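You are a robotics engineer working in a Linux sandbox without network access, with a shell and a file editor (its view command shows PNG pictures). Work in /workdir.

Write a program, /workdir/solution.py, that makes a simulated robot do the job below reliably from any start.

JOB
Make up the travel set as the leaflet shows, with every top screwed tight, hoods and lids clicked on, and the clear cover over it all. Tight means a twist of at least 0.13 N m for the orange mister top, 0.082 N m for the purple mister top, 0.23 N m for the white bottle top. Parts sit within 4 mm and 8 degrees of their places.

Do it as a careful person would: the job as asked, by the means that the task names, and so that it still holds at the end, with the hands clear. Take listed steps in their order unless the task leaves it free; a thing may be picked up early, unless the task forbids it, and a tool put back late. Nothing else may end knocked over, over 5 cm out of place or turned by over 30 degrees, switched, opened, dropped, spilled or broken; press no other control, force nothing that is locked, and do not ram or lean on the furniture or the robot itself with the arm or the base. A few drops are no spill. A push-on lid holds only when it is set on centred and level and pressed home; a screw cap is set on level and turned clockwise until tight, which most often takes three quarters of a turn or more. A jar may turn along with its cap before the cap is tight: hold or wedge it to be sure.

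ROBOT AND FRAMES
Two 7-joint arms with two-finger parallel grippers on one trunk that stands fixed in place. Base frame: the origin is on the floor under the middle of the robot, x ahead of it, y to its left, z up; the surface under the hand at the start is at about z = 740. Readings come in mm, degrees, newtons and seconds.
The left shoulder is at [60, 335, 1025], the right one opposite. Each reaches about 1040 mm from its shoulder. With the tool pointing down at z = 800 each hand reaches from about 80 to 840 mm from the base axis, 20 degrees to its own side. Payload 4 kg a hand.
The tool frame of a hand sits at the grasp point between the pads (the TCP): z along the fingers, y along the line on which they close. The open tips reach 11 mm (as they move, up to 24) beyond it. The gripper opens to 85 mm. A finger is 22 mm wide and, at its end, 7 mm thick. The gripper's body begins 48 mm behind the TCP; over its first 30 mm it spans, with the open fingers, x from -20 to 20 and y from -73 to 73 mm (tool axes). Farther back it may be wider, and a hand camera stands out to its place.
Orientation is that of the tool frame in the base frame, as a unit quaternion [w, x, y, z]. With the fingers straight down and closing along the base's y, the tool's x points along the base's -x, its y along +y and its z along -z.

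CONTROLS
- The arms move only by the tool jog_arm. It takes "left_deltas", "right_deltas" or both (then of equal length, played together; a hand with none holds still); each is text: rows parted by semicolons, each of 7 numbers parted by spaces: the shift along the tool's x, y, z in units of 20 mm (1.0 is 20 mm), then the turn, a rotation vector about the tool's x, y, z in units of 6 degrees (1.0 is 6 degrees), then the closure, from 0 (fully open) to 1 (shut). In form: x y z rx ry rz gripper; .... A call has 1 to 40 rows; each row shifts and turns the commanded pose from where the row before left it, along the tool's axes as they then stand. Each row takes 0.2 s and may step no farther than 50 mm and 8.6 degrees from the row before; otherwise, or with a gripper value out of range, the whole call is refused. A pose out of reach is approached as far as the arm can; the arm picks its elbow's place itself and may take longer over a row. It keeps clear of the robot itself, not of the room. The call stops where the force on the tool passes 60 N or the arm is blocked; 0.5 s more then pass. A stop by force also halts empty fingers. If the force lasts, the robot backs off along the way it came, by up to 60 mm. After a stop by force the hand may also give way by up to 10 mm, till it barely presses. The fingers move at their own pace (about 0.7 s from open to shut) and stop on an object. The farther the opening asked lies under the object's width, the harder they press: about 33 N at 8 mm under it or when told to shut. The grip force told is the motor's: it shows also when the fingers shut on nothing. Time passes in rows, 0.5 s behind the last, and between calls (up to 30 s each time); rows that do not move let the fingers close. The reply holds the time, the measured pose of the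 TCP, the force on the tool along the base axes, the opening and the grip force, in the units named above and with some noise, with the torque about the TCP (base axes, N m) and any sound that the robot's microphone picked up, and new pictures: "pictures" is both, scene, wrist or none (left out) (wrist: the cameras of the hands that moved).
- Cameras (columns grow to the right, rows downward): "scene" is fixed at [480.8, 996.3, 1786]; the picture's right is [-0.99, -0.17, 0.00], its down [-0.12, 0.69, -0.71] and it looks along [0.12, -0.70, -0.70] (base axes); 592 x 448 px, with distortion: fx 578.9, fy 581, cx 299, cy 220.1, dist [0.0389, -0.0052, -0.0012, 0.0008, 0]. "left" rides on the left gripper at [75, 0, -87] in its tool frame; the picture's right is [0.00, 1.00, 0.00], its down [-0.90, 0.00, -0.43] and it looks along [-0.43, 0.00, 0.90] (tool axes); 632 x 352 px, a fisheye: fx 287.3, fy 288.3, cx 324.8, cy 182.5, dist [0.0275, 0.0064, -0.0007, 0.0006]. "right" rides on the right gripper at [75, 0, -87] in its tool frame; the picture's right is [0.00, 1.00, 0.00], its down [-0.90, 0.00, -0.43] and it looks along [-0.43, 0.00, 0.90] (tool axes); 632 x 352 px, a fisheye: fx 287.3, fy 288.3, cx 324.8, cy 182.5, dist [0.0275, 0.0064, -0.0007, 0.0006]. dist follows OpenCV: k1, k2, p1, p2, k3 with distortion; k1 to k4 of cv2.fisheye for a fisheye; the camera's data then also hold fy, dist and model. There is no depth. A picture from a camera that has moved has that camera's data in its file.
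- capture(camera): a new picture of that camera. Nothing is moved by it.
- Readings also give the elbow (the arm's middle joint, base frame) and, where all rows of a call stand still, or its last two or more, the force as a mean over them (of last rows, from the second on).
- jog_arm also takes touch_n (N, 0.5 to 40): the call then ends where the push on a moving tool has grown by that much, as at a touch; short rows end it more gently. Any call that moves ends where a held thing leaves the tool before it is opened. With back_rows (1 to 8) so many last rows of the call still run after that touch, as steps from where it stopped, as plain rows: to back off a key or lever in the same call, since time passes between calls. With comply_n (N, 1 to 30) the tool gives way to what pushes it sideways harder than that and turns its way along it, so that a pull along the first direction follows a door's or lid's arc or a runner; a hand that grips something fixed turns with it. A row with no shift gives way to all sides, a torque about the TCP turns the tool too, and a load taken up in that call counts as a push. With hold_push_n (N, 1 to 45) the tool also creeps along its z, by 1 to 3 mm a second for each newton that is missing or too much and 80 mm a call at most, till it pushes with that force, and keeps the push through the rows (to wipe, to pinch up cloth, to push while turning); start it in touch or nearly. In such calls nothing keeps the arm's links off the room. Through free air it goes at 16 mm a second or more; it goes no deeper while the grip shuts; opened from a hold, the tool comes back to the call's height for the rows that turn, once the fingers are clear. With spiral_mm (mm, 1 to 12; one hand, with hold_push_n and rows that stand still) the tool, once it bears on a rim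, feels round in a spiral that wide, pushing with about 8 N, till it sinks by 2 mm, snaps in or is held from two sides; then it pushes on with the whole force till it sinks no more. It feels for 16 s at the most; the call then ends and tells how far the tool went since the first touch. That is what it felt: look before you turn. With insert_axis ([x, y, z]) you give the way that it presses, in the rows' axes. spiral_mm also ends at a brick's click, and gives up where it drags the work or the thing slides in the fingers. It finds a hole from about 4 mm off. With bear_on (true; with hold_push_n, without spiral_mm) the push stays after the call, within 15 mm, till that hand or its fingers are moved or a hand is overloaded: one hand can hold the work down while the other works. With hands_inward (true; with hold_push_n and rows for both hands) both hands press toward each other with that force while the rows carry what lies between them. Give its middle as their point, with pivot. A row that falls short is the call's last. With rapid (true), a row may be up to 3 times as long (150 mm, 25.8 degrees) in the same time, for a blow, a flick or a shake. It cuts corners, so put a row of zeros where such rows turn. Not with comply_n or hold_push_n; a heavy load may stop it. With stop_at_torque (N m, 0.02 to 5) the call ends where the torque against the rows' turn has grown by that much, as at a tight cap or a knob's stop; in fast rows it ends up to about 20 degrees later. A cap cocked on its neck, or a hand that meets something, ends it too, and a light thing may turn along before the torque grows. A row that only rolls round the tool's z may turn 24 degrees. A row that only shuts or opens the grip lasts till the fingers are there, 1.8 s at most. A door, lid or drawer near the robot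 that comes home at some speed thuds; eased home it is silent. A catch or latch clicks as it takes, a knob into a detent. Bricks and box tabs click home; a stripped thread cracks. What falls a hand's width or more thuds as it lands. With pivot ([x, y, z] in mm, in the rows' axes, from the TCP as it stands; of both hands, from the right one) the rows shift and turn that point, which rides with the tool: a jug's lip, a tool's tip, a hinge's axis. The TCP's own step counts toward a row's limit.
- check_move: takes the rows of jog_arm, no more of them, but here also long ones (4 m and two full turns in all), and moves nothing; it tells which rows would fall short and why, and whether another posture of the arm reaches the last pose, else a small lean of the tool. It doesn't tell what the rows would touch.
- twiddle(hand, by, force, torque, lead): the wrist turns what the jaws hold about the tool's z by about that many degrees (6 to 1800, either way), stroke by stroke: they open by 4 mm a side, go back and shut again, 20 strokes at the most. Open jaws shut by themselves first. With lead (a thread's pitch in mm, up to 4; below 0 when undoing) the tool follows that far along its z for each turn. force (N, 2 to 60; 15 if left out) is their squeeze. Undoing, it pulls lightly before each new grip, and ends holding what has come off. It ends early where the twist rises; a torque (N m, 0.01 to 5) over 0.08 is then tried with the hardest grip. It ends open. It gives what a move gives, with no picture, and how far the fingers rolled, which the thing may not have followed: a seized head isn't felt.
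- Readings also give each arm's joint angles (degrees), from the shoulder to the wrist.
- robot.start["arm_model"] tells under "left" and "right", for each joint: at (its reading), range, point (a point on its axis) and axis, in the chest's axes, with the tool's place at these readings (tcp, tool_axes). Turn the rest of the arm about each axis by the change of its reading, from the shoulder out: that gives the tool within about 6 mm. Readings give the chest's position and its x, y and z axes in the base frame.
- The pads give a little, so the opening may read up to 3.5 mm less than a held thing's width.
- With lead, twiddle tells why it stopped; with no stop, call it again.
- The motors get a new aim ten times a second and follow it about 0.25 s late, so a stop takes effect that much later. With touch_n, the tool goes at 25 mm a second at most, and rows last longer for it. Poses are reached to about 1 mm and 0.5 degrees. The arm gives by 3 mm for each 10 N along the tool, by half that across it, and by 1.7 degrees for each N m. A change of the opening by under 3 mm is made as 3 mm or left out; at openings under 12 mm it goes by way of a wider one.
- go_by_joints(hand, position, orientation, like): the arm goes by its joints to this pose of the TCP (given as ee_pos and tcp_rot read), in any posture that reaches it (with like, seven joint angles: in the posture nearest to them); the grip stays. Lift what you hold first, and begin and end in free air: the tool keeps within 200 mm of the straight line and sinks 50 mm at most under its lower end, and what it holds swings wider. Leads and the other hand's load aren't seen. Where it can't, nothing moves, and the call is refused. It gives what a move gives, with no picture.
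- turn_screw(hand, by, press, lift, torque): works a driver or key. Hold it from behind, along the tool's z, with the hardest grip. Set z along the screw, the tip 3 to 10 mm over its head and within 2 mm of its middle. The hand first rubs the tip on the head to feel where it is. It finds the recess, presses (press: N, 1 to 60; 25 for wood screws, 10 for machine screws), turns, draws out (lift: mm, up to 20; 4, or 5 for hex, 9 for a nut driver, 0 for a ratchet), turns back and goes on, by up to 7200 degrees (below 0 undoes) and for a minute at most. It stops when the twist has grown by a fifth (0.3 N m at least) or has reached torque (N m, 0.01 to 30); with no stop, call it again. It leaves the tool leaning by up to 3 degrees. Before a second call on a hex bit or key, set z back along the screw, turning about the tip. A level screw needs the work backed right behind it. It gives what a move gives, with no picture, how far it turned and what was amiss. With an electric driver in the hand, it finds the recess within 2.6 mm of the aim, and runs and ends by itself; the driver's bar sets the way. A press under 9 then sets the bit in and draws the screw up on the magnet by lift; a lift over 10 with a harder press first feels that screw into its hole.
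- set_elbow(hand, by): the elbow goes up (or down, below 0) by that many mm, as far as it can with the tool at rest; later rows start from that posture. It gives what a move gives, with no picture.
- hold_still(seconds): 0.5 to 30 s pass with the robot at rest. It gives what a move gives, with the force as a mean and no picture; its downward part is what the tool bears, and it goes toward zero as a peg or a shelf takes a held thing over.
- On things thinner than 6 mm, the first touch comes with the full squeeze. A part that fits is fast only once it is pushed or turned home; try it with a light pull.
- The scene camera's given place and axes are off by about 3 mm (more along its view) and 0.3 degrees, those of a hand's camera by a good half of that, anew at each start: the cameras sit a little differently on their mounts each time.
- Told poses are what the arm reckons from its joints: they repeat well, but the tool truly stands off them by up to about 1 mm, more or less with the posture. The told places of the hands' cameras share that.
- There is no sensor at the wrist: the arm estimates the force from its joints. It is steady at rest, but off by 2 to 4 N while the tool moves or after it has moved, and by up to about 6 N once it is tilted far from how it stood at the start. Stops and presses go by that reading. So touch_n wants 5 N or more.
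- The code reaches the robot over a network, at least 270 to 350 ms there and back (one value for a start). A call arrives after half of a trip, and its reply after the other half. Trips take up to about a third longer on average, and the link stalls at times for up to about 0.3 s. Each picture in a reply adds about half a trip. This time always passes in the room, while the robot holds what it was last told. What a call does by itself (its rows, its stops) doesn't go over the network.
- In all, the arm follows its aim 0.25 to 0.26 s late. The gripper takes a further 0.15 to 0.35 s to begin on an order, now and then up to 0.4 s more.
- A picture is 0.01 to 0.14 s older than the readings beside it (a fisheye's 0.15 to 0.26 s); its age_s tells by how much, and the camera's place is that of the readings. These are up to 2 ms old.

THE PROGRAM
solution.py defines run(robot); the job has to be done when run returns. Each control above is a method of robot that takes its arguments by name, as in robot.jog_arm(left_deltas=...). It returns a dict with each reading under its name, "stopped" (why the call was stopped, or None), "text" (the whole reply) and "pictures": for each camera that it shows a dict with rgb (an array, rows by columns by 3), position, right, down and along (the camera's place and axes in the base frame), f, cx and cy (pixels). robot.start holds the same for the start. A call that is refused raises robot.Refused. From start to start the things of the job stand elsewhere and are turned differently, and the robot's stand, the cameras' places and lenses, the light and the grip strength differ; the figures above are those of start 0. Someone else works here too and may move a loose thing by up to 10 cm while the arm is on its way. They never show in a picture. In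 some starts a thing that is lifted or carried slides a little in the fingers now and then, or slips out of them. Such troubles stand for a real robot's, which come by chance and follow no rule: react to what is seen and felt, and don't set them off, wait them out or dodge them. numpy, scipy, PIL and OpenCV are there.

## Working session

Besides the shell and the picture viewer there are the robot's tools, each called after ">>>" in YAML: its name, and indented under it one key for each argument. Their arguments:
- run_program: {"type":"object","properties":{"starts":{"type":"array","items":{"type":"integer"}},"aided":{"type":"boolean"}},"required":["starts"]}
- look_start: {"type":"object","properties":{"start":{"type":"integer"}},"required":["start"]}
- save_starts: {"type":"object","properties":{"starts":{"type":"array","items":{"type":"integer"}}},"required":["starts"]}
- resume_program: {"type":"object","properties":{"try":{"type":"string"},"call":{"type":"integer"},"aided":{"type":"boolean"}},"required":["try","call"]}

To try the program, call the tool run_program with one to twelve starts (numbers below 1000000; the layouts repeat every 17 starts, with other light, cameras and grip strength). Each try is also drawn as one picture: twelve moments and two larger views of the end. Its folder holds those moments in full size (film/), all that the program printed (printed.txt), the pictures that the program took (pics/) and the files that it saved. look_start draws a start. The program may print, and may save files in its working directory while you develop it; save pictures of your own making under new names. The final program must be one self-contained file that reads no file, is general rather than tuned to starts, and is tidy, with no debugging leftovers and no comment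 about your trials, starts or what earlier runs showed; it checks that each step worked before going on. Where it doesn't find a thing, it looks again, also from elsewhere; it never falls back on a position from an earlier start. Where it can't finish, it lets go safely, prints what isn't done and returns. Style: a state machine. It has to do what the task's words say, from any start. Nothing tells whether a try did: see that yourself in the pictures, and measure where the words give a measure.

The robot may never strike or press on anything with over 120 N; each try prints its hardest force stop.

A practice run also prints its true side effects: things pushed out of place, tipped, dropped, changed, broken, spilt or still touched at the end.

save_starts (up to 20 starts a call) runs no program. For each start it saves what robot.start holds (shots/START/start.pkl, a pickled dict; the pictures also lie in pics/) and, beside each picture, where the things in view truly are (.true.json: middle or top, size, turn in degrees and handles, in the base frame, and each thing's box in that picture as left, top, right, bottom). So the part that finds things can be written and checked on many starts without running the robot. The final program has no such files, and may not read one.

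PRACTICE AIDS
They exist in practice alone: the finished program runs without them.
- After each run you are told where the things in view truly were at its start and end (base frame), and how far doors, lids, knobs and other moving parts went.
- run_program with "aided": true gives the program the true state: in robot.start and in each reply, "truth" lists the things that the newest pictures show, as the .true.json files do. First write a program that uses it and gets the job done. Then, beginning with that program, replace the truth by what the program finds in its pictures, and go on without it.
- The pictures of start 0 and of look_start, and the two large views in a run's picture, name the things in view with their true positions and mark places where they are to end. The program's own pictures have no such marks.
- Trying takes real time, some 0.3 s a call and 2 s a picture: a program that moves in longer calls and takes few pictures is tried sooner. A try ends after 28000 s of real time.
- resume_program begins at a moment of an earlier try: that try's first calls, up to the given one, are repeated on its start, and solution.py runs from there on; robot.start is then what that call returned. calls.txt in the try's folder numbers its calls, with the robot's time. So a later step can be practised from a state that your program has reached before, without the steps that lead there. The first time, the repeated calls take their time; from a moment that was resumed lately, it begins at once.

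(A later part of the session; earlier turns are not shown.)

```bash
cd /workdir; wc -l dev/src/*; cat dev/src/g_job.py
```

```text
   149 dev/src/a_head.py
   235 dev/src/b_things.py
   186 dev/src/c_view.py
   493 dev/src/d_find.py
   254 dev/src/e_arm.py
   330 dev/src/f_plan.py
   486 dev/src/g_job.py
  2133 total


# ----------------------------------------------------------------------------------------------- the job

# Where the cameras go to see the whole table, and how that round is varied (shift, heading) when it is made again.
SURVEY = {'right': ((560, -330), (560, -100), (730, -100), (730, -330)),
          'left': ((560, 370), (560, 120), (730, 120), (730, 370))}
SURVEY_VARIANTS = (((0, 0), 0), ((25, 60), 12), ((-25, -60), -12))
# How often a step may go wrong, end in a knock, or be planned, before it is given up.
TRIES, KNOCKS, ROUNDS = 8, 4, 20
# Degrees by which a hand gives for each N m.
GIVE = 1.7


def probes(rings):
    """Where a part is tried (ahead, aside): at the aim, and in rings round it while it stays on the rim."""
    return [np.zeros(2)] + [0.9 * ring * turn(360 * (i + (ring - 1) / 2) / (2 + 4 * ring))[:2, 0]
                            for ring in range(1, rings + 1) for i in range(2 + 4 * ring)]


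@dataclass
class Progress:
    """How far the step at hand has come, and what that has taken."""
    set_in: bool = False
    fast: bool = False
    turned: float = 0.0
    rounds: int = 0
    failures: int = 0
    knocks: int = 0


class Job:
    """The state machine. Each state is a method that returns the next one."""

    def __init__(self, robot):
        self.robot = robot
        reading = dict(robot.start)
        self.arms = {side: Arm(robot, side, reading) for side in HANDS}
        self.table = Table()
        self.todo, self.progress, self.surveys = list(STEPS), Progress(), 0
        self.arm = self.part = self.goal = self.plan = self.load = self.target = None

    @property
    def step(self):
        return self.todo[0]

    @property
    def grasp(self):
        return GRASPS[self.step.kind]

    @property
    def carried(self):
        return self.load.at(self.arm.tcp, self.arm.axes)

    def other(self, arm):
        return self.arms['left' if arm.side == 'right' else 'right']

    def standing(self, foot, xy=None):
        """The step's part, imagined upright and in line with the case, at its well or at another place."""
        return Thing(self.step.kind, self.table.well(self.step.well) if xy is None else xy, foot, self.table.case.yaw)

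    def leaving(self, thing):
        """The hand's pose in which the load is where a thing stands."""
        heading = self.plan.leave.heading
        if thing.kind in (COVER, SPATULA) and thing.upright:
            heading += wrap(thing.yaw - self.load.yaw - heading, 180)
        return self.load.pose(thing, heading)

    def run(self):
        state = self.survey
        while state:
            try:
                state = state()
            except (Trouble, self.robot.Refused) as trouble:
                print('%s: %s' % (state.__name__, trouble))
                self.progress.failures += 1
                self.progress.knocks += isinstance(trouble, Knock)
                left = min(TRIES - self.progress.failures, KNOCKS - self.progress.knocks)
                state = self.recover if left > 0 else self.give_up if left > -3 else None
        print('Not done: ' + ', '.join(map(str, self.todo)) if self.todo else 'The travel set is made up.')

    # Finding and taking a part.

    def survey(self):
        """Looks over the whole table."""
        shift, heading = SURVEY_VARIANTS[self.surveys % len(SURVEY_VARIANTS)]
        self.surveys += 1
        views = []
        for side, places in SURVEY.items():
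            arm = self.arms[side]
            self.other(arm).park()
            camera = attitude(heading, 25) @ CAMERA
            poses = [Pose(point(np.add(xy, shift), 1040) - camera, heading, 25).within_reach(side) for xy in places]
            arm.travel(poses[0].at_height(TRAVEL_HEIGHT))
            seen = [arm.look(85, pose) for pose in poses]
            views += arm.calibrate(seen) if arm.white is None else seen
        self.table.read(views, [step.kind for step in self.todo[self.progress.set_in:]])
        return self.review if self.progress.set_in else self.choose

    def choose(self):
        """Picks the part for the step, and the hand and hold for it. A part that has gone astray comes first."""
        step, table, tilts = self.step, self.table, self.grasp.tilts
        self.progress.rounds += 1
        if self.progress.rounds > ROUNDS:
            return self.give_up
        self.goal = self.standing(step.seat)
        parts = sorted((part for part in table.loose if part.kind is step.kind),
                       key=lambda part: (not part.doubtful, part.in_order, apart(part.xy, self.goal.xy)))
        if not parts:
            raise Trouble('no %s is to be seen' % step.kind.name)
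        options = [(part, () if part.in_order else tilts) for part in parts]
        for self.part, by_way_of in options + [(part, tilts) for part in parts if part.in_order]:
            if self.part.doubtful:
                return self.inspect
            self.plan = plan_transfer(self.part, self.goal, table.things(self.part), by_way_of)
            if self.plan:
                self.arm = self.arms[self.plan.side]
                return self.approach
        raise Trouble('no hand has room or reach for the ' + step.kind.name)

    def inspect(self):
        """Looks at a doubtful part from close by. It may turn out to stand in its place."""
        step, table, middle = self.step, self.table, self.part.middle
        self.arm = arm = min(self.arms.values(), key=lambda arm: apart(middle, SHOULDERS[arm.side]))
        self.other(arm).park()
        poses = viewpoints(arm.side, self.part, table.things())
        arm.travel(poses[0].at_height(max(TRAVEL_HEIGHT, poses[0].grip[2])))
        was_fast, self.progress.fast = self.progress.fast, False
        part, goal = table.examine([arm.look(85, pose) for pose in poses], self.part), self.standing(step.seat)
        turned = wrap(part.yaw - goal.yaw, 180) if step.kind is SPATULA else 0
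        askew = max(part.tilt, abs(turned)) > (20 if step.kind in HOODS else 10)
        if askew or apart(part.middle, goal.xy) > 4.5 or not -9 < part.foot - step.seat < 4.5:
            self.progress.turned = 0.0
            return self.choose
        table.loose.remove(part)
        self.note_set_in(was_fast)
        return self.done if self.progress.fast else self.fasten

    def approach(self):
        """Goes over the part and measures its place."""
        arm, part, plan, table = self.arm, self.part, self.plan, self.table
        self.other(arm).park()
        if part.kind is COVER and plan.end is self.goal:
            # The cover hides most of the case once it is in the hand.
            arm.travel(plan.leave.at_height(TRAVEL_HEIGHT).shifted(-90 * plan.leave.ahead))
            table.refine_case(arm.look(85))
        hover = plan.take.at_height(part.highest + 22)
        sight = replace(hover, lean=float(np.clip(hover.lean, 5, 56)), roll=0.0)
        if sight.turn_to(hover).any():
            sight = sight.at_height(clear_height(sight, hover, self.grasp.wide, table.things(), margin=6))
        arm.travel(sight.at_height(max(TRAVEL_HEIGHT, sight.grip[2])))
        view = arm.look(self.grasp.wide)
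        if not self.progress.failures and table.disturbed(view):
            raise Trouble('something has been moved')
        before = replace(part)
        table.locate(arm.look(sight.within_reach(arm.side)), part)
        if apart(before.xy, part.xy) > 5:
            return self.choose
        swing = part.yaw - before.yaw if part.kind in (COVER, SPATULA) else 0.0
        if abs(part.tilt - 90) < 45:
            swing = wrap(azimuth(part.axis) - azimuth(before.axis))
        self.plan = replace(plan, take=plan.hold.pose(part, plan.take.heading + swing, plan.take.roll))
        return self.grip

    def grip(self):
        arm, grasp, part, take = self.arm, self.grasp, self.part, self.plan.take
        part.doubtful = True
        arm.line_up(take.at_height(arm.told.grip[2] - 2), 1.2)
        # The tips go right down to the table for a thin thing that lies there, or they would ride up on it.
        thin = part.kind in STICKS and part.highest < TABLE + 20
        if arm.move(take.shifted(-6 * thin * UP), pace=2.5 if thin else 5, touch_n=8) and arm.pose.grip[2] > take.grip[2] + 3 * thin:
            raise Trouble('the hand touched something on its way down')
        arm.move(grasp.width - grasp.squeeze, rest=1)
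        if not arm.holding or abs(arm.opening - grasp.width) > 3:
            raise Trouble('the fingers did not close on the ' + part.kind.name)
        self.load = Load.gripped(part, arm.pose)
        self.table.loose.remove(part)
        return self.deliver

    # Bringing it to its place.

    def deliver(self):
        return self.aim if self.plan.end is self.goal else self.set_down

    def carry(self, pose):
        """Brings the load to a pose. It is kept just clear of what is under it, so that it can't fall far."""
        arm = self.arm
        arm.resync()
        start = arm.told
        way = clear_way(start, pose, arm.opening, self.table.things(), self.load.surface)
        heights = [ahead.grip[2] for ahead in way[1:]] + [max(way[-1].grip[2], pose.grip[2])]
        lift, out, over = (end.at_height(min(height, end.grip[2] + rise)) for end, height, rise in (
            (start, heights[0], 30), (start, heights[0], straight_rise(self.load.kind)), (pose, heights[-1], 30)))
        way = [spot.at_height(height).within_reach(arm.side) for spot, height in zip(way, heights)]
        arm.move(lift, pace=10)
        arm.move(out, *way, over, pose, pace=22, swing=5)

    def put_aside(self):
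        """Finds a free place for a load that may have slid in the fingers, so that it can be taken anew."""
        plan = plan_setting_down(self.plan, self.load, self.carried, self.standing(self.step.seat), self.table.things())
        self.plan = plan or self.plan
        return self.deliver

    def show(self):
        """Holds a long part that may have slid in the fingers up to the other hand's camera, which sees it from the side."""
        arm, viewer = self.arm, self.other(self.arm)
        inward = 1 if arm.side == 'right' else -1
        viewer.park()
        shown = Pose(np.array([600.0, 0.0, 980.0]), 25 * inward, self.plan.leave.lean)
        self.carry(shown)
        sights = [Pose(shown.grip + turn(heading) @ (-85, 0, -30), heading, 70) for heading in (-55 * inward, -80 * inward)]
        away = sights[0].shifted(-150 * sights[0].ahead)
        viewer.travel(away)
        views = [viewer.look(85, pose).without([arm]) for pose in sights]
        viewer.move(away)
        viewer.park()
        pivot = self.plan.hold.height
        part, support = fit_swung(views, self.carried, pivot, shown.heading)
        if support > 0.3:
            # Two cameras differ by a few mm, so a small shift says nothing.
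            shift = part.centre(pivot) - self.carried.centre(pivot)
            shift *= np.abs(shift) < (3.0, 3.0, 4.0)
            self.load = Load.gripped(replace(part, xy=part.xy - shift[:2], foot=part.foot - shift[2]), arm.pose)
        return self.deliver

    def set_down(self):
        """Leaves the load on the table, or on whatever it meets on the way there."""
        end = self.plan.end
        pose = self.leaving(end)
        with contextlib.suppress(Knock):
            self.carry(pose.shifted(15 * UP))
            self.arm.move(pose.shifted(-8 * UP), pace=2.5, touch_n=6)
        part = settled(self.carried) if end.tilt < LYING else self.carried.resting(TABLE)
        self.let_go()
        self.table.loose.append(replace(part, doubtful=part.kind is not COVER))
        return self.choose

    def aim(self):
        """Looks at the load and at its place in one picture, from a little way back."""
        arm, step, table = self.arm, self.step, self.table
        pose = over = self.leaving(self.standing(step.rim + step.kind.tail + 6))
        if step.kind is not COVER:
            drop = over.grip[2] + 122 - step.rim
            back = min(step.kind.radius, 20) + 4 + drop * max(0.12, step.kind.radius / 115)
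            pose = replace(over, lean=min(over.lean, 44)).shifted(-back * over.ahead)
        self.carry(pose.at_height(clear_height(pose, over, arm.opening, table.things(), self.load.surface, 5)))
        view, before = arm.look(), table.well(step.well)
        if not arm.holding:
            raise Trouble('the %s has left the fingers' % step.kind.name)
        part, support = fit_part([view], self.carried, (1.5, 0.3, 0.5, 0.3, 1, 1),
                                 heading=arm.pose.heading, pivot=self.plan.hold.height)
        if support > 0.3:
            self.load = Load(part, view.tcp, view.tool)
        if step.kind is COVER:
            table.confirm_case(view)
        else:
            view = view.without([self.carried])
            table.refine_case(view)
        self.target = table.well(step.well)
        if apart(self.target, before) > 12:
            return self.aim
        for below in table.in_well(step.well)[-1:]:
            if below.kind is not MISTER:
                seen, support = fit_part([view], below, (0.5, 0.5, 0.5, 2, 2, 0), (4, 3, 2, 1.5))
                if support < 0.25:
                    raise Trouble('the %s is not in its well' % below.kind.name)
                self.target = seen.top[:2]
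        return self.insert

    def insert(self):
        """Lowers the load into its place, and feels about for it if it stays on the rim."""
        arm, step = self.arm, self.step
        arm.sounds.clear()
        above = self.leaving(self.standing(step.rim + 3, self.target))
        arm.line_up(above.at_height(arm.told.grip[2]), 1.0, self.load.foot)
        if arm.told.grip[2] > above.grip[2] + 12 and arm.move(above, pace=5, touch_n=7):
            raise Trouble('the %s touched something on its way down' % step.kind.name)
        for probe in probes(self.grasp.rings + (self.progress.failures > 1)):
            xy = self.target + turn(above.heading)[:2, :2] @ probe
            arm.line_up(self.leaving(self.standing(step.rim + 2.5, xy)), 0.35, self.load.foot)
            bottom = arm.told.shifted((step.seat - 3 - self.carried.foot) * UP)
            arm.move(bottom, pace=2.5, touch_n=6)
            if step.seat + 2.5 < self.carried.foot < step.rim - 3:
                arm.move(bottom.shifted(-8 * UP), pace=2.5, touch_n=9)
            if self.carried.foot < step.seat + 3:
                return self.press if step.home and not step.twist else self.release
            arm.move(arm.told.shifted(6 * UP), pace=6)
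        raise Trouble('the %s does not go in' % step.kind.name)

    def push_home(self, limit, slipped):
        """Pushes down in small steps till something clicks, the force has reached a limit, or slipped() holds."""
        arm, start = self.arm, self.arm.told
        for depth in range(3, 70, 3):
            if arm.heard_click or arm.push > limit or slipped():
                break
            arm.move(start.shifted(-depth * (UP + 0.15 * start.ahead)), rest=2)
        arm.move(start, pace=8)

    def press(self):
        self.push_home(28, lambda: self.carried.foot < self.step.home - 3)
        return self.release

    def let_go(self):
        self.arm.resync()
        self.arm.move(self.grasp.loose, rest=1)
        self.load = None
        self.arm.move(self.arm.told.shifted(30 * UP), pace=10)

    def release(self):
        self.let_go()
        self.note_set_in(self.arm.heard_click and not self.step.twist)
        return self.check if self.progress.fast else self.fasten

    def note_set_in(self, fast):
        self.part = self.standing(self.step.seat)
        self.table.placed.append((self.step.well, self.part))
        self.progress.set_in, self.progress.fast = True, fast or self.step.home is None

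    # Making it fast.

    def fasten(self):
        return self.screw if self.step.twist else self.press_with_tips

    def press_with_tips(self):
        """Presses a hood or a lid home with the tips of the shut fingers."""
        part, things = self.part, self.table.things()
        hold = Hold(25, part.kind.height + 20)
        options = [(*best_pose(side, part, hold, 0, things), side) for side in HANDS]
        _, pose, side = max(options, key=lambda option: option[0])
        if pose is None:
            raise Trouble('no hand has room or reach for the ' + part.kind.name)
        self.arm = arm = self.arms[side]
        self.other(arm).park()
        arm.travel(pose.at_height(TRAVEL_HEIGHT))
        view = arm.look(self.grasp.wide, pose.at_height(part.top[2] + 30).within_reach(side))
        seen, _ = fit_near(view, part)
        pose = pose.over(seen.top).shifted(4.8 * pose.ahead)
        arm.move(0)
        arm.line_up(pose.at_height(part.top[2] + 24), 0.8)
        arm.sounds.clear()
        arm.move(pose.at_height(part.top[2] + 8), pace=2.5, touch_n=6)
        self.push_home(52, lambda: arm.pose.grip[2] < part.top[2] + 6)
        arm.move(arm.told.shifted(15 * UP), self.grasp.wide)
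        self.progress.fast = arm.heard_click
        if not self.progress.fast:
            raise Trouble('the %s has not clicked on' % part.kind.name)
        return self.check

    def screw(self):
        """One hand holds the bottle and feels the twist, the other turns the top stroke by stroke."""
        step, grasp, table, top = self.step, self.grasp, self.table, self.part
        side, first, last, hold = plan_screwing(top, table.case, table.things())
        self.arm = arm = self.arms[side]
        holder = self.other(arm)
        aside = first.heading - hold.heading
        entry = first.toward(last, np.clip((aside - math.copysign(95, aside)) / (first.heading - last.heading), 0, 1))
        holder.park()
        arm.travel(entry.at_height(1000).shifted(-200 * entry.ahead))
        self.hold_bottle(holder, hold)

        arm.move(grasp.wide, entry.at_height(TRAVEL_HEIGHT).within_reach(side))
        view = arm.look(entry.at_height(top.top[2] + 22).within_reach(side))
        seen, support = fit_near(view, top)
        if support < 0.25:
            raise Trouble('the %s is not on its bottle' % step.kind.name)
        entry, first, last = (pose.over(seen.centre(10)) for pose in (entry, first, last))
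        arm.resync()
        if arm.move(grasp.loose, entry, pace=5, touch_n=8):
            raise Trouble('the hand touched something on its way down')
        self.progress.fast = self.turn_tight(holder, first, last)

        arm.move(entry)
        arm.rise()
        arm.move(arm.told.shifted(-150 * entry.ahead + 40 * UP))
        holder.move(45, rest=1)
        holder.park()
        if not self.progress.fast:
            raise Trouble('the %s does not get tight' % step.kind.name)
        return self.check

    def hold_bottle(self, holder, hold):
        table = self.table
        bottle = table.in_well(self.step.well)[0]
        holder.travel(hold.at_height(TRAVEL_HEIGHT).shifted(-60 * hold.ahead))
        before = bottle.xy
        table.refine_case(holder.look(85, hold.at_height(900).shifted(-40 * hold.ahead)))
        if apart(before, bottle.xy) > 10:
            raise Trouble('the case has been moved')
        hold = hold.shifted(point(bottle.xy - before, 0))
        width = GRASPS[bottle.kind].width
        holder.move(width + 9)
        holder.line_up(hold.at_height(885), 0.8)
        if holder.move(hold, pace=5, touch_n=8):
            raise Trouble('the hand touched something on its way down')
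        holder.move(width - 9, rest=1)
        if not holder.holding:
            raise Trouble('the fingers did not close on the ' + bottle.kind.name)

    def turn_tight(self, holder, first, last):
        """Makes strokes till two in a row have twisted the holding hand hard enough. Returns whether they did."""
        arm, step, grasp, progress = self.arm, self.step, self.grasp, self.progress
        at_rest, stroke, twists, tight = holder.pose.heading, first.heading - last.heading, [], 0
        while len(twists) * stroke < 800 and tight < 2:
            sunk = (step.seat - step.home) * min(1.0, progress.turned / 450) * UP
            arm.move(grasp.loose, first.shifted(-sunk))
            arm.resync(0.6)
            arm.move(first.shifted(-sunk), grasp.width - grasp.squeeze, first.shifted(-sunk - 3 * UP),
                     last.shifted(-sunk - 4 * UP), swing=6, rest=2)
            if not (arm.holding and holder.holding):
                raise Trouble('the %s or its bottle has left the fingers' % step.kind.name)
            progress.turned += stroke
            twists.append(wrap(at_rest - holder.pose.heading) / GIVE)
            twist = twists[-1] - min(0.0, np.median(twists))
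            tight = tight + 1 if twist > max(1.25 * step.twist, 0.25) and progress.turned > 300 else 0
        arm.move(last.shifted(-sunk), grasp.loose)
        return tight == 2

    # Making sure.

    def check(self):
        """Makes sure by a look from above that the part stands in its place."""
        arm, step, part = self.arm, self.step, self.part
        part.foot = step.home or step.seat
        pose = Pose(point(part.xy, max(part.top[2] + 30, 900)), bearing(arm.side, part.xy), 37)
        if step.kind is COVER:
            pose = self.plan.leave.at_height(930)
            if arm.parked:
                self.other(arm).park()
                arm.travel(pose.at_height(TRAVEL_HEIGHT))
        arm.rise(pose.grip[2])
        view = arm.look(self.grasp.wide + 10, pose.within_reach(arm.side))
        if step.kind is not COVER:
            self.table.refine_case(view)
        if stands_in_place(view, part):
            return self.done
        if step.kind is COVER:
            raise Trouble('the cover does not sit on the case')
        return self.review

    def review(self):
        """Has a closer look taken at a part that was set in, but may not have stayed there."""
        if self.step.kind is COVER:
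            return self.check
        self.table.placed.pop()
        self.table.loose.append(self.part)
        self.part.doubtful, self.progress.set_in = True, False
        return self.inspect

    def done(self):
        print('done:', self.step)
        self.part.foot = self.step.home or self.step.seat
        self.todo.pop(0)
        self.progress = Progress()
        self.table.refuted.clear()
        return self.choose if self.todo else self.finish

    # After trouble, and at the end.

    def recover(self):
        if self.load and self.arm.holding:
            return self.put_aside if self.step.kind.foot == TABLE else self.show
        self.load = None
        self.clear_hands()
        return self.survey

    def clear_hands(self):
        for arm in sorted(self.arms.values(), key=lambda arm: -arm.pose.grip[2]):
            if not arm.parked:
                arm.resync()
                arm.move(arm.opening + 7 if arm.holding else max(arm.opening, arm.width), rest=1)
                arm.park()

    def give_up(self):
        if self.load and self.arm.holding:
            self.put_aside()
            if self.plan.end is self.goal:
                self.plan = replace(self.plan, leave=self.plan.take, end=self.part)
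            self.set_down()
        return self.finish

    def finish(self):
        self.clear_hands()


def run(robot):
    Job(robot).run()
```

```bash
cd /workdir; cat dev/src/b_things.py dev/src/f_plan.py
```

```text
# ------------------------------------------------------------------------------------------------ things

# Log red/green and blue/green against the table, the spread of these, and the range of log brightness.
COLOURS = {
    'green': ((-0.50, -0.16), 0.09, -2.2, 0.4), 'yellow': ((0.13, -0.60), 0.09, -2.0, 0.5),
    'pink': ((0.42, 0.32), 0.09, -2.4, 0.3), 'orange': ((0.46, -0.43), 0.09, -1.5, 0.1),
    'purple': ((0.26, 0.71), 0.11, -1.7, 0.1), 'red': ((0.84, -0.03), 0.13, -2.0, -0.2),
    'teal': ((-0.61, 0.14), 0.10, -1.4, 0.4), 'white': ((-0.055, 0.12), 0.045, -1.0, 0.8),
    'clear': ((0.0, 0.02), 0.06, -0.7, 0.8), 'black': ((-0.07, 0.18), 0.13, -3.0, -1.0),
    'wood': ((0.21, -0.22), 0.08, -1.3, 0.1), 'plate': ((-0.18, 0.22), 0.05, -0.7, 0.5),
    'navy': ((-0.29, 0.36), 0.08, -1.6, -0.3), 'paper': ((-0.045, 0.11), 0.055, -0.15, 0.9),
    'veil': ((-0.05, 0.105), 0.03, -0.8, -0.25), 'veiled table': ((-0.022, 0.056), 0.022, -0.55, -0.15),
    'veiled plate': ((-0.10, 0.165), 0.033, -0.85, -0.05)}


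@dataclass(frozen=True, eq=False)
class Kind:
    """A round thing, described by pairs of radius and height over its foot.

    Its rings are the edges that tell it from above, its rims are the other ones. It has its colour from the
    first to the last of the tinted heights, and at the start its foot is at the given z.
    """
    name: str
    colour: str
    tinted: tuple
    profile: tuple
    rings: tuple
    rims: tuple = ()
    hollow: tuple = ((0, 0),)
    foot: float = TABLE

    @property
    def height(self):
        return self.profile[-1][1]

    @property
    def tail(self):
        return -self.profile[0][1]

    @property
    def radius(self):
        return max(r for r, _ in self.profile)

    def radius_at(self, height):
        radii, heights = zip(*self.profile)
        return np.interp(height, heights, radii, 0, 0)

    def holds(self, points):
        """Which points lie inside the material."""
        radii, heights = zip(*self.hollow)
        out, z = np.hypot(points[..., 0], points[..., 1]), points[..., 2]
        return (out < self.radius_at(z) - 0.3) & (out > np.interp(z, heights, radii, -1, -1) + 0.3)

    def slices(self):
        """Radii and heights of circles all along the outside."""
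        return np.vstack([np.linspace(a, b, 2 + int((b[1] - a[1]) / 9)) for a, b in zip(self.profile, self.profile[1:])])


def squeeze_bottle(colour):
    return Kind(colour + ' bottle', colour, (2, 80), ((18, 0), (18, 63), (10, 70), (10, 86)), ((7, 86), (17.7, 64)),
                ((17.3, 0.5),), ((7, 3), (7, 86)))


def mister_top(colour):
    profile = ((1.6, -68), (1.6, -26), (3.5, -20), (3.5, -0.1), (12, 0), (12, 16), (8.5, 16.5), (8.5, 22), (7, 23), (7, 38))
    return Kind(colour + ' mister top', colour, (2, 36), profile, ((6.8, 37), (12.1, 16)), ((12, 0),), foot=818.0)


def hood(colour):
    return Kind(colour + ' hood', colour, (4, 24), ((11, 0), (11, 24)), ((10.8, 24),), ((11, 0),))


MISTER = Kind('mister bottle', 'clear', (2, 88), ((16.5, 0), (16.5, 68), (9.5, 75), (9.5, 90)),
              ((9.2, 90), (16.3, 68), (15.5, 1)))
GREEN, YELLOW, PINK = (squeeze_bottle(colour) for colour in ('green', 'yellow', 'pink'))
ORANGE_TOP, PURPLE_TOP = mister_top('orange'), mister_top('purple')
ORANGE_HOOD, PURPLE_HOOD = hood('orange'), hood('purple')
CAP = Kind('white bottle top', 'white', (2, 20), ((13.5, 0), (13.5, 22)), ((13.15, 21.3),),
           ((13.4, 0), (11, 0), (11, 17)), ((11, 0), (11, 17)))
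POT = Kind('cream pot', 'white', (2, 28), ((21.3, 0), (21.3, 21), (19.5, 22), (19.5, 30)), ((16.25, 30), (19.5, 30)),
           ((16.25, 4), (21.3, 21), (21, 0.5)), ((16.25, 4), (16.25, 30)))
LID = Kind('pot lid', 'teal', (1, 10), ((22.5, 0), (22.5, 11)), ((22.4, 10.6),),
           ((22.5, 0), (20, 0), (20, 8)), ((20, 0), (20, 8)))
FUNNEL = Kind('funnel', 'red', (1, 50), ((23, 0), (23, 3), (5.7, 35), (4.8, 54)), ((23.1, 2), (3, 54.5)),
              hollow=((21.5, 0), (4, 35), (3, 54)))
DROPPER = Kind('dropper', 'black', (58, 80), ((3.7, 0), (3.7, 55), (7, 56), (7, 78), (5, 81), (2, 85)), ((7.1, 78),),
               ((3.8, 3), (7, 57)), foot=746.0)
SPATULA = Kind('spatula', 'red', (3, 75), ((3.7, 0), (3.7, 50), (8, 51), (8, 78)), (), ((3.8, 3),), foot=746.0)
PADDLE = (16, 3)
HOODS, STICKS = (ORANGE_HOOD, PURPLE_HOOD), (DROPPER, SPATULA)


@dataclass(frozen=True, eq=False)
class Fixture:
    """A box-like thing. Its blocks and its marks, of the telling colour, are (from u, to u, width, top z)."""
    name: str
    colour: str
    blocks: tuple
    marks: tuple
    foot: float = TABLE
    tail: float = 0.0

    @property
    def height(self):
        return max(top for *_, top in self.blocks) - TABLE


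CASE = Fixture('case', 'plate', ((-156, 156, 136, 770),), ((-151, 151, 126, 770),))
RACK = Fixture('rack', 'wood', ((-112, -3, 40, 818), (-112, 112, 48, 768)),
               ((-110, 110, 38, 766), (-112, 112, 48, 744)))
COVER = Fixture('cover', 'navy', ((-155, 155, 134, 853), (-30, 30, 15, 872)),
                ((-30, 30, 15, 870), (-30, 30, 15, 860)))

PLATE = 770.0
# The case's wells: place along and across it, radius, and height of the floor.
WELLS = ((-120, 31, 16.7, 748), (-60, 31, 16.7, 748), (0, 31, 18.15, 748), (60, 31, 18.15, 748),
         (120, 31, 18.15, 748), (-112, -31, 21.8, 758), (-46, -31, 21.8, 758), (22, -31, 23.3, 758),
         (80, -31, 3.95, 748), (125, -31, 3.95, 748))
RACK_HOLES = {PURPLE_TOP: -85, ORANGE_TOP: -30, SPATULA: 35, DROPPER: 85}
# In the order in which they are searched for, the plainest first.
LOOSE = {GREEN: 1, YELLOW: 1, PINK: 1, FUNNEL: 1, LID: 2, POT: 2, PURPLE_HOOD: 1, ORANGE_HOOD: 1, CAP: 3, MISTER: 2}


def outline(kind, eye, pitch=1.6):
    """The edges of a part for an eye in its own frame: points, tangents, and which of them are in sight."""
    if kind is COVER:
        points, tangents = joined([rectangle(305.5, 128.8, 0, 4), rectangle(59, 15.2, kind.height, 1.5)])
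        return points, tangents, np.ones(len(points), bool)
    edges = [circle(r, h, int((50 + 3 * r) / pitch)) for r, h in kind.rings + kind.rims]
    if kind is SPATULA:
        edges.append(rectangle(*PADDLE, kind.height, 0.6 * pitch))
    real = [True] * sum(len(points) for points, _ in edges)
    facing = azimuth(eye)
    for (r0, h0), (r1, h1) in zip(kind.profile, kind.profile[1:]):
        cosine = (r0 + (r1 - r0) * (eye[2] - h0) / (h1 - h0)) / (math.hypot(eye[0], eye[1]) + 1e-6)
        for side in (-1, 1) if h1 - h0 > 8 else ():
            out = turn(facing + side * math.degrees(math.acos(np.clip(cosine, -1, 1))))[:, 0]
            if kind is SPATULA and h1 == kind.height:
                out = np.sign(out) * (*PADDLE, 0) / PADDLE[0]
            edges.append(line(r0 * out + h0 * UP, r1 * out + h1 * UP, pitch))
            real += [abs(cosine) < 0.5] * len(edges[-1][0])
    points, tangents = joined(edges)
    rays = points[:, None] + np.arange(2.5, 100)[:, None] * unit(eye - points)[:, None]
    return points, tangents, np.array(real) & ((kind is MISTER) | ~kind.holds(rays).any(1))


@dataclass(eq=False)
class Thing:
    """A thing at its place. It is doubtful if it has not been seen well enough to be taken."""
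    kind: object
    xy: np.ndarray
    foot: float = TABLE
    yaw: float = 0.0
    axis: tuple = (0.0, 0.0, 1.0)
    doubtful: bool = False

    @classmethod
    def about(cls, kind, middle, axis, yaw=0.0):
        foot = middle - (kind.height - kind.tail) / 2 * np.array(axis)
        return cls(kind, foot[:2], foot[2], yaw, tuple(axis))

    @property
    def frame(self):
        return swung(self.axis) @ turn(self.yaw)

    @property
    def upright(self):
        return self.tilt < 3

    @property
    def tilt(self):
        return math.degrees(math.atan2(math.hypot(*self.axis[:2]), self.axis[2]))

    @property
    def in_order(self):
        """Whether it is known to stand as such things do at the start."""
        return self.upright and abs(self.foot - self.kind.foot) < 2 and not self.doubtful

    @property
    def flipped(self):
        return Thing.about(self.kind, self.middle, -np.array(self.axis), self.yaw)

    @property
    def top(self):
        return self.centre(self.kind.height)

    @property
    def middle(self):
        return self.centre((self.kind.height - self.kind.tail) / 2)

    def centre(self, height=0.0):
        return point(self.xy, self.foot) + height * np.array(self.axis)

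    def at(self, u, v=0.0):
        return self.xy + turn(self.yaw)[:2, :2] @ (u, v)

    def hulls(self):
        """Sets of points whose convex hulls cover the thing."""
        if isinstance(self.kind, Fixture):
            hulls = [np.array([(u, v, z) for u in np.linspace(a, b, 20) for v in np.linspace(-w / 2, w / 2, 9)
                               for z in (0, top - TABLE)]) for a, b, w, top in self.kind.blocks]
        else:
            rims = [circle(r, h, 12)[0] for r, h in self.kind.slices]
            hulls = [np.vstack(pair) for pair in zip(rims, rims[1:])]
        frame = self.frame
        return [self.centre() + hull @ frame.T for hull in hulls]

    def surface(self):
        return np.vstack(self.hulls())

    @property
    def highest(self):
        return self.surface()[:, 2].max()

    def resting(self, level):
        """The same thing, with its lowest point at a level."""
        return replace(self, foot=self.foot + level - self.surface()[:, 2].min())

    def distance(self, points):
        """How far each of some points is from the thing, or from the space under it."""
        if isinstance(self.kind, Fixture):
            local = (points - self.centre()) @ self.frame
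            gaps = np.array([np.stack([np.abs(local[..., 0] - (a + b) / 2) - (b - a) / 2, np.abs(local[..., 1]) - w / 2,
                                       local[..., 2] - top + TABLE], -1) for a, b, w, top in self.kind.blocks])
        else:
            gaps = np.array([np.stack([np.hypot(points[..., 0] - x, points[..., 1] - y) - r, points[..., 2] - z], -1)
                             for x, y, z, r in self._columns()])
        return (np.linalg.norm(np.maximum(gaps, 0), axis=-1) + np.minimum(gaps.max(-1), 0)).min(0)

    def _columns(self):
        """Upright cylinders (x, y, top z, radius) that hold a round thing."""
        slices = dict(self.kind.slices).items() if self.upright else self.kind.slices
        return [(*self.centre(h) + r * math.hypot(*self.axis[:2]) * UP, r) for r, h in slices]


# ---------------------------------------------------------------------------------------------- planning

@dataclass(frozen=True)
class Hold:
    """How a part sits in a hand.

    With the part upright the hand has this lean, and the point between its tips is at this height over the
    part's foot and this far short of its axis.
    """
    lean: float
    height: float
    short: float = 0.0

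    def pose(self, thing, heading, roll=0.0):
        pitch = pitch_of(thing.axis, heading)
        grip = thing.centre(self.height) - self.short * attitude(heading, -pitch, roll)[:, 0]
        return Pose(grip, heading, wrap(self.lean - pitch), roll)

    def serves(self, kind, tilt):
        """Whether a hand with this hold can leave a part on the table at a tilt."""
        poses = [self.pose(tilted(kind, tilt, 0), heading) for heading in (0, 180)]
        return any(LEANS[0] < pose.lean < LEANS[1] and hand_at(pose, GRASPS[kind].loose)[:, 2].min() > TABLE + 1 for pose in poses)

    def contact(self, span):
        """The length along which the pads touch a stretch of the part."""
        heights = np.arange(*span) + 0.5
        x, _, z = attitude(0, self.lean).T @ (np.full_like(heights, self.short), 0 * heights, heights - self.height)
        return np.count_nonzero((np.abs(x) < 10.5) & (z < 10.5) & (z > -26))


@dataclass(frozen=True)
class Grasp:
    """How a kind of thing is taken.

    It has its width over a span of heights. Standing, it is gripped at one height and with one of the leans.
    Set down at one of the tilts it stands, falls onto its foot, or lies. If it stays on the rim of its place, it
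    is tried in so many rings round the aim.
    """
    width: float
    span: tuple
    height: float
    leans: tuple = (37, 30, 44, 23, 14, 5)
    tilts: tuple = (0, 90)
    squeeze: float = 9.0
    rings: int = 2

    @property
    def wide(self):
        return self.width + 13

    @property
    def loose(self):
        return self.width + 7

    @property
    def usual(self):
        """The holds for a standing part, each with its merit."""
        return [(-1.5 * rank, Hold(lean, self.height)) for rank, lean in enumerate(self.leans)]

    @property
    def possible(self):
        """All holds in which the pads have enough of the part, each with its merit."""
        low, high = self.span
        heights = np.linspace(low - 6, high + 6, 7)
        holds = [Hold(*values) for values in itertools.product(range(-175, 180, 10), heights, np.linspace(-10, 10, 7))]
        return [(min(hold.contact(self.span), 20) / 3 - abs(hold.height - (low + high) / 2) / 12, hold)
                for hold in holds if hold.contact(self.span) >= 6]


GRASPS = {MISTER: Grasp(33, (4, 66), 60), CAP: Grasp(27, (0, 22), 19, tilts=(0, 20, 90)),
          POT: Grasp(42.6, (0, 21), 28.5, (25, 32, 18, 8), (0, 25, 90), rings=1),
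          LID: Grasp(45, (0, 11), 17, (25, 32, 39, 15, 5), (0, 45, 65, 86), rings=1),
          FUNNEL: Grasp(11, (36, 54), 52, (25, 32, 18, 8), (0, 35, 110), rings=0),
          DROPPER: Grasp(14, (57, 78), 70, (18, 24, 30), (90,)), SPATULA: Grasp(16, (53, 78), 68, (18, 24, 30), (90,)),
          COVER: Grasp(15.5, (115, 131), 131, (50, 44, 56), (0,), 12, rings=1),
          **dict.fromkeys((GREEN, YELLOW, PINK), Grasp(36, (4, 62), 55)),
          **dict.fromkeys((ORANGE_TOP, PURPLE_TOP), Grasp(24, (0, 16), 17.5, tilts=(90,))),
          **dict.fromkeys(HOODS, Grasp(22, (0, 24), 19, tilts=(0, 15, 90), squeeze=5))}
# The least and the greatest lean of a hand at work.
LEANS = (-46, 71)
# A part that is set down with a greater tilt stays lying.
LYING = 80.0
# The hand that holds a bottle in its well does so with the very tips, this far short of the bottle's axis.
HOLD_BACK = 4.0


@dataclass(frozen=True)
class Step:
    """A part and its well. Heights of its foot: on the rim, set in, and fastened by a twist (N m) or a click."""
    kind: object
    well: int
    rim: float
    seat: float
    home: float = None
    twist: float = None

    def __str__(self):
        return self.kind.name + ('' if self.well is None else ' at well %d' % (self.well + 1))


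STEPS = (*(Step(kind, well, PLATE, 748) for well, kind in enumerate((MISTER, MISTER, GREEN, YELLOW, PINK))),
         Step(ORANGE_TOP, 0, 838, 828, 824.5, 0.13), Step(PURPLE_TOP, 1, 838, 828, 824.5, 0.082),
         Step(ORANGE_HOOD, 0, 862.5, 843, 842), Step(PURPLE_HOOD, 1, 862.5, 843, 842),
         *(Step(CAP, well, 834, 825, 821, 0.23) for well in (2, 3, 4)),
         *(Step(POT, well, PLATE, 758) for well in (5, 6)), *(Step(LID, well, 788, 782, 779) for well in (5, 6)),
         Step(FUNNEL, 7, PLATE, 758), Step(DROPPER, 8, PLATE, 748), Step(SPATULA, 9, PLATE, 748),
         Step(COVER, None, PLATE, 761))


@functools.cache
def tilted(kind, tilt, heading):
    """A part that rests on the table with its middle over the origin, and leans toward a heading."""
    return Thing.about(kind, np.zeros(3), -attitude(heading, -tilt)[:, 2], heading).resting(TABLE)


def hand_at(pose, opening):
    return pose.tcp + hand_points(round(opening)) @ pose.axes.T


def clearance(points, things, floor=TABLE):
    """The least distance of some points from the table and the things on it."""
    points = points[(points[:, 2] < 900) & (points[:, 0] > TABLE_EDGE - 25)]
    gaps = [25.0, points[:, 2].min(initial=900) - floor]
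    for thing in things:
        reach = 175 if isinstance(thing.kind, Fixture) else 50 if thing.upright else 125
        near = points[np.abs(points[:, :2] - thing.xy).max(1) < reach]
        if len(near) and min(gaps) > 0:
            gaps.append(thing.distance(near).min())
    return min(gaps)


def around(xy, things):
    """The things other than the part that stands at a place."""
    return [thing for thing in things if apart(thing.xy, xy) > 8 or thing.kind in (CASE, RACK)]


def headings(side, thing):
    """The headings of a hand whose fingers close squarely on a thing."""
    toward = bearing(side, thing.xy)
    if thing.kind in (SPATULA, COVER) and thing.tilt < 45:
        options = thing.yaw + np.array((90, 270) if thing.kind is SPATULA else (0, 180))
    elif thing.upright:
        options = toward + np.arange(-72, 73, 8)
    else:
        turns = np.arange(0, 360, 10)
        options = azimuth(thing.axis) + turns[np.abs(np.sin(np.radians(turns))) * math.hypot(*thing.axis[:2]) < 0.14]
    return [toward + aside for aside in wrap(options - toward) if abs(aside) <= 100]


def straight_rise(kind):
    """How far a part is lifted straight up, to come clear of its neighbours."""
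    return 60 + 0.6 * kind.tail


def rate(side, pose, opening, thing, others):
    """How good a pose on a thing is to work in. It is less than 0 if the hand doesn't fit or can't rise from there."""
    rise = 1005 - pose.grip[2] if thing.kind is COVER else straight_rise(thing.kind)
    spare = min(pose.spare(side), pose.shifted(rise * UP).spare(side, FULL_REACH))
    if spare < 0 or not LEANS[0] < pose.lean < LEANS[1]:
        return -1
    points = hand_at(pose, opening)
    if clearance(points, others if thing.kind is COVER else [thing] + others) < 1:
        return -1
    beside = [other for other in others if other.distance(point(pose.grip, TABLE)) > 0]
    aside = wrap(pose.heading - bearing(side, pose.grip))
    return (min(clearance(points, beside, 0), 12) + 4 * min(spare / 120, 1) + 3 * math.cos(math.radians(aside)) ** 3
            + 6 - abs(pose.roll) / 3)


def best_pose(side, thing, hold, opening, things, rolls=(0,)):
    """The best pose of a hand with a hold on a thing, after its rating."""
    others = around(thing.xy, things)
    poses = [hold.pose(thing, heading, roll) for heading in headings(side, thing) for roll in rolls]
    return max([(-1, None)] + [(rate(side, pose, opening, thing, others), pose) for pose in poses], key=lambda entry: entry[0])


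def ways_to_take(part, holds, things):
    """The best ways to take a part, two for each hand and lean: (rating, merit, side, hold, pose)."""
    ways, rolls = {}, (0, 16, -16) if abs(part.tilt - 90) < 10 else (0,)
    for side, (merit, hold) in itertools.product(HANDS, sorted(holds, key=lambda entry: -entry[0])):
        found = ways.setdefault((side, hold.lean), [])
        if len(found) < 2:
            rating, pose = best_pose(side, part, hold, GRASPS[part.kind].wide, things, rolls)
            if rating >= 0:
                found.append((rating, merit, side, hold, pose))
    return [way for found in ways.values() for way in found]


@dataclass(frozen=True)
class Transfer:
    """A hand, its hold, its poses for taking a part and for leaving it, and the part as it is left."""
    side: str
    hold: Hold
    take: Pose
    leave: Pose
    end: Thing


def best_transfer(ways, end, things):
    """The best of some ways to take a part that also serves for leaving it as the end stands. None if there is none."""
    plans = []
    for first, merit, side, hold, take in ways:
        second, leave = best_pose(side, end, hold, GRASPS[end.kind].loose, things)
        if second >= 0:
            plans.append((min(first, second) + 0.3 * max(first, second) + merit, Transfer(side, hold, take, leave, end)))
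    return max(plans, key=lambda plan: plan[0])[1] if plans else None


def direct_transfer(part, goal, things):
    """The transfer that takes a part to its goal in one go, if there is one."""
    grasp = GRASPS[part.kind]
    plan = best_transfer(ways_to_take(part, grasp.usual, things), goal, things) if part.tilt < 20 else None
    if plan is None and 0 not in grasp.tilts:
        holds = [(merit - hold.lean / 10, hold) for merit, hold in grasp.possible if 0 < hold.lean < 70]
        plan = best_transfer(ways_to_take(part, holds, things), goal, things)
    return plan


def free_spots(part, things, tilt=0.0):
    """The part, imagined with a tilt at the roomiest free places of the table's front, the best first."""
    chart, spots = Chart((TABLE_EDGE - 10, -500), (900, 500), 5), []
    ground = np.stack([chart.x, chart.y, np.full_like(chart.x, TABLE)], -1)
    room = np.min([chart.x - TABLE_EDGE] + [thing.distance(ground) for thing in things], 0).astype(np.float32)
    for yaw in range(0, 360, 45) if tilt else (0, -45, -90) if part.kind is COVER else (0,):
        model = tilted(part.kind, tilt, yaw)
        shadow = np.zeros((81, 81), np.uint8)
        cv2.fillConvexPoly(shadow, cv2.convexHull(np.round(model.surface()[:, :2] / chart.pitch + 40).astype(np.int32)), 1)
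        left = cv2.erode(room, shadow)
        score = np.minimum(left, 50) + 30 - 0.03 * np.hypot(chart.x - part.xy[0], chart.y - part.xy[1])
        score *= (left > (25 if tilt else 12)) * (chart.x < 700) * (np.abs(chart.y) < 340)
        spots += [(value, replace(model, xy=model.xy + xy)) for xy, value in chart.peaks(score, 6 if tilt else 14, 45) if value > 0]
    return [spot for _, spot in sorted(spots, key=lambda entry: -entry[0])]


def plan_transfer(part, goal, things, tilts):
    """The next move of a part: to its goal, or else to a spot, at one of some tilts, from which it gets there.

    None if there is no such move.
    """
    grasp, plan = GRASPS[part.kind], direct_transfer(part, goal, things)
    if plan or not tilts:
        return plan
    holds = [(merit + 8 * part.upright, hold) for merit, hold in grasp.usual] + (part.kind is not COVER) * grasp.possible
    for tilt in tilts:
        ways = ways_to_take(part, [(merit, hold) for merit, hold in holds if hold.serves(part.kind, tilt)], things)
        plans = (best_transfer(ways, spot, things) for spot in free_spots(part, things, tilt))
        for plan in itertools.islice(filter(None, plans), 16):
            spot = plan.end
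            if tilt < LYING and plan_transfer(settled(spot), goal, things, ()):
                return plan
            if tilt > LYING and plan_transfer(spot, goal, things, [other for other in tilts if other < LYING]):
                return plan
    return None


def plan_setting_down(begun, load, part, goal, things):
    """Leads a transfer that has begun to a spot from which the part gets to its goal. None if there is no such spot."""
    for spot in free_spots(part, things, GRASPS[part.kind].tilts[0]):
        plan = best_transfer([(0, 0, begun.side, load, begun.take)], spot, things)
        if plan and direct_transfer(spot, goal, things):
            return plan
    return None


def settled(part):
    """A tilted part as it stands on the table once it has fallen onto its foot."""
    return Thing(part.kind, part.middle[:2], TABLE, part.yaw)


def clear_way(start, end, opening, things, load=None, margin=10):
    """Poses from the start to over the end, which rise only as the hand and its load (tool frame) have to."""
    shares = np.linspace(0, 1, 2 + int(apart(start.grip, end.grip) / 18 + np.linalg.norm(start.turn_to(end)) / 8))
    height, way = start.grip[2], []
    for pose in (start.toward(end, share) for share in shares):
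        while height < 1020:
            level = pose.at_height(height)
            points = [hand_at(level, opening)] + ([] if load is None else [level.tcp + load @ level.axes.T])
            if clearance(np.vstack(points), things) >= margin:
                break
            height += 3
        way.append(pose.at_height(height))
    return way


def clear_height(start, end, *arguments, **options):
    """The lowest height, from that of the end on, at which there is a level way from start to end."""
    return clear_way(start.at_height(end.grip[2]), end, *arguments, **options)[-1].grip[2]


def viewpoints(side, part, things):
    """Poses from which a hand's camera sees a part from close by and from several sides."""
    heading, poses = bearing(side, part.middle), []
    for farthest, aside in ((100, 0), (25, 90), (-25, 0), (25, -90)):
        for back in range(farthest, farthest - 76, -15):
            camera, lean = part.middle + turn(heading) @ (-back, aside, 175), 25 + back / 4
            pose = Pose(camera - attitude(heading, lean) @ CAMERA, heading, lean).within_reach(side)
            if pose.spare(side, FULL_REACH) > 0:
                break
        poses.append(pose)
    height = max(850, part.highest + 60, *(clear_height(a, b, 85, things, margin=25) for a, b in zip(poses, poses[1:])))
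    return [pose.at_height(height).within_reach(side) for pose in poses]


def plan_screwing(top, case, things):
    """Chooses the hand that turns a top and the ends of its stroke, and the other hand's pose on the bottle."""
    grasp, plans = GRASPS[top.kind], []
    others = around(top.xy, things)
    across = wrap(case.yaw + 90, 180)
    for side, away in (('left', 1), ('right', -1)):
        holds = [Pose(point(top.xy, 795), across + away * angle, 70) for angle in range(20, -11, -5)]
        holds = [pose.shifted(-HOLD_BACK * pose.ahead) for pose in holds]
        hold = next((pose for pose in holds if clearance(hand_at(pose, 45), others) > 4), None)
        if hold is None:
            continue
        other_hand = cKDTree(hand_at(hold, 36))
        for lean in (40, 46, 52, 58):
            stroke = []
            for heading in np.sort(hold.heading - away * np.arange(68, 121, 2.5))[::-1]:
                pose = Pose(point(top.xy, top.foot + grasp.height), heading, lean)
                points = hand_at(pose.shifted(-4 * UP), grasp.loose)
                fits = (pose.shifted(20 * UP).spare(side) > 0 and clearance(points, others) > 4
                        and other_hand.query(points, distance_upper_bound=20)[0].min() > 8)
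                stroke = stroke + [pose] if fits else []
                if len(stroke) > 4:
                    plans.append((len(stroke) - 0.1 * lean, side, stroke[0], stroke[-1], hold))
    if not plans:
        raise Trouble('the hands have no room to screw on the ' + top.kind.name)
    return max(plans, key=lambda plan: plan[0])[1:]
```

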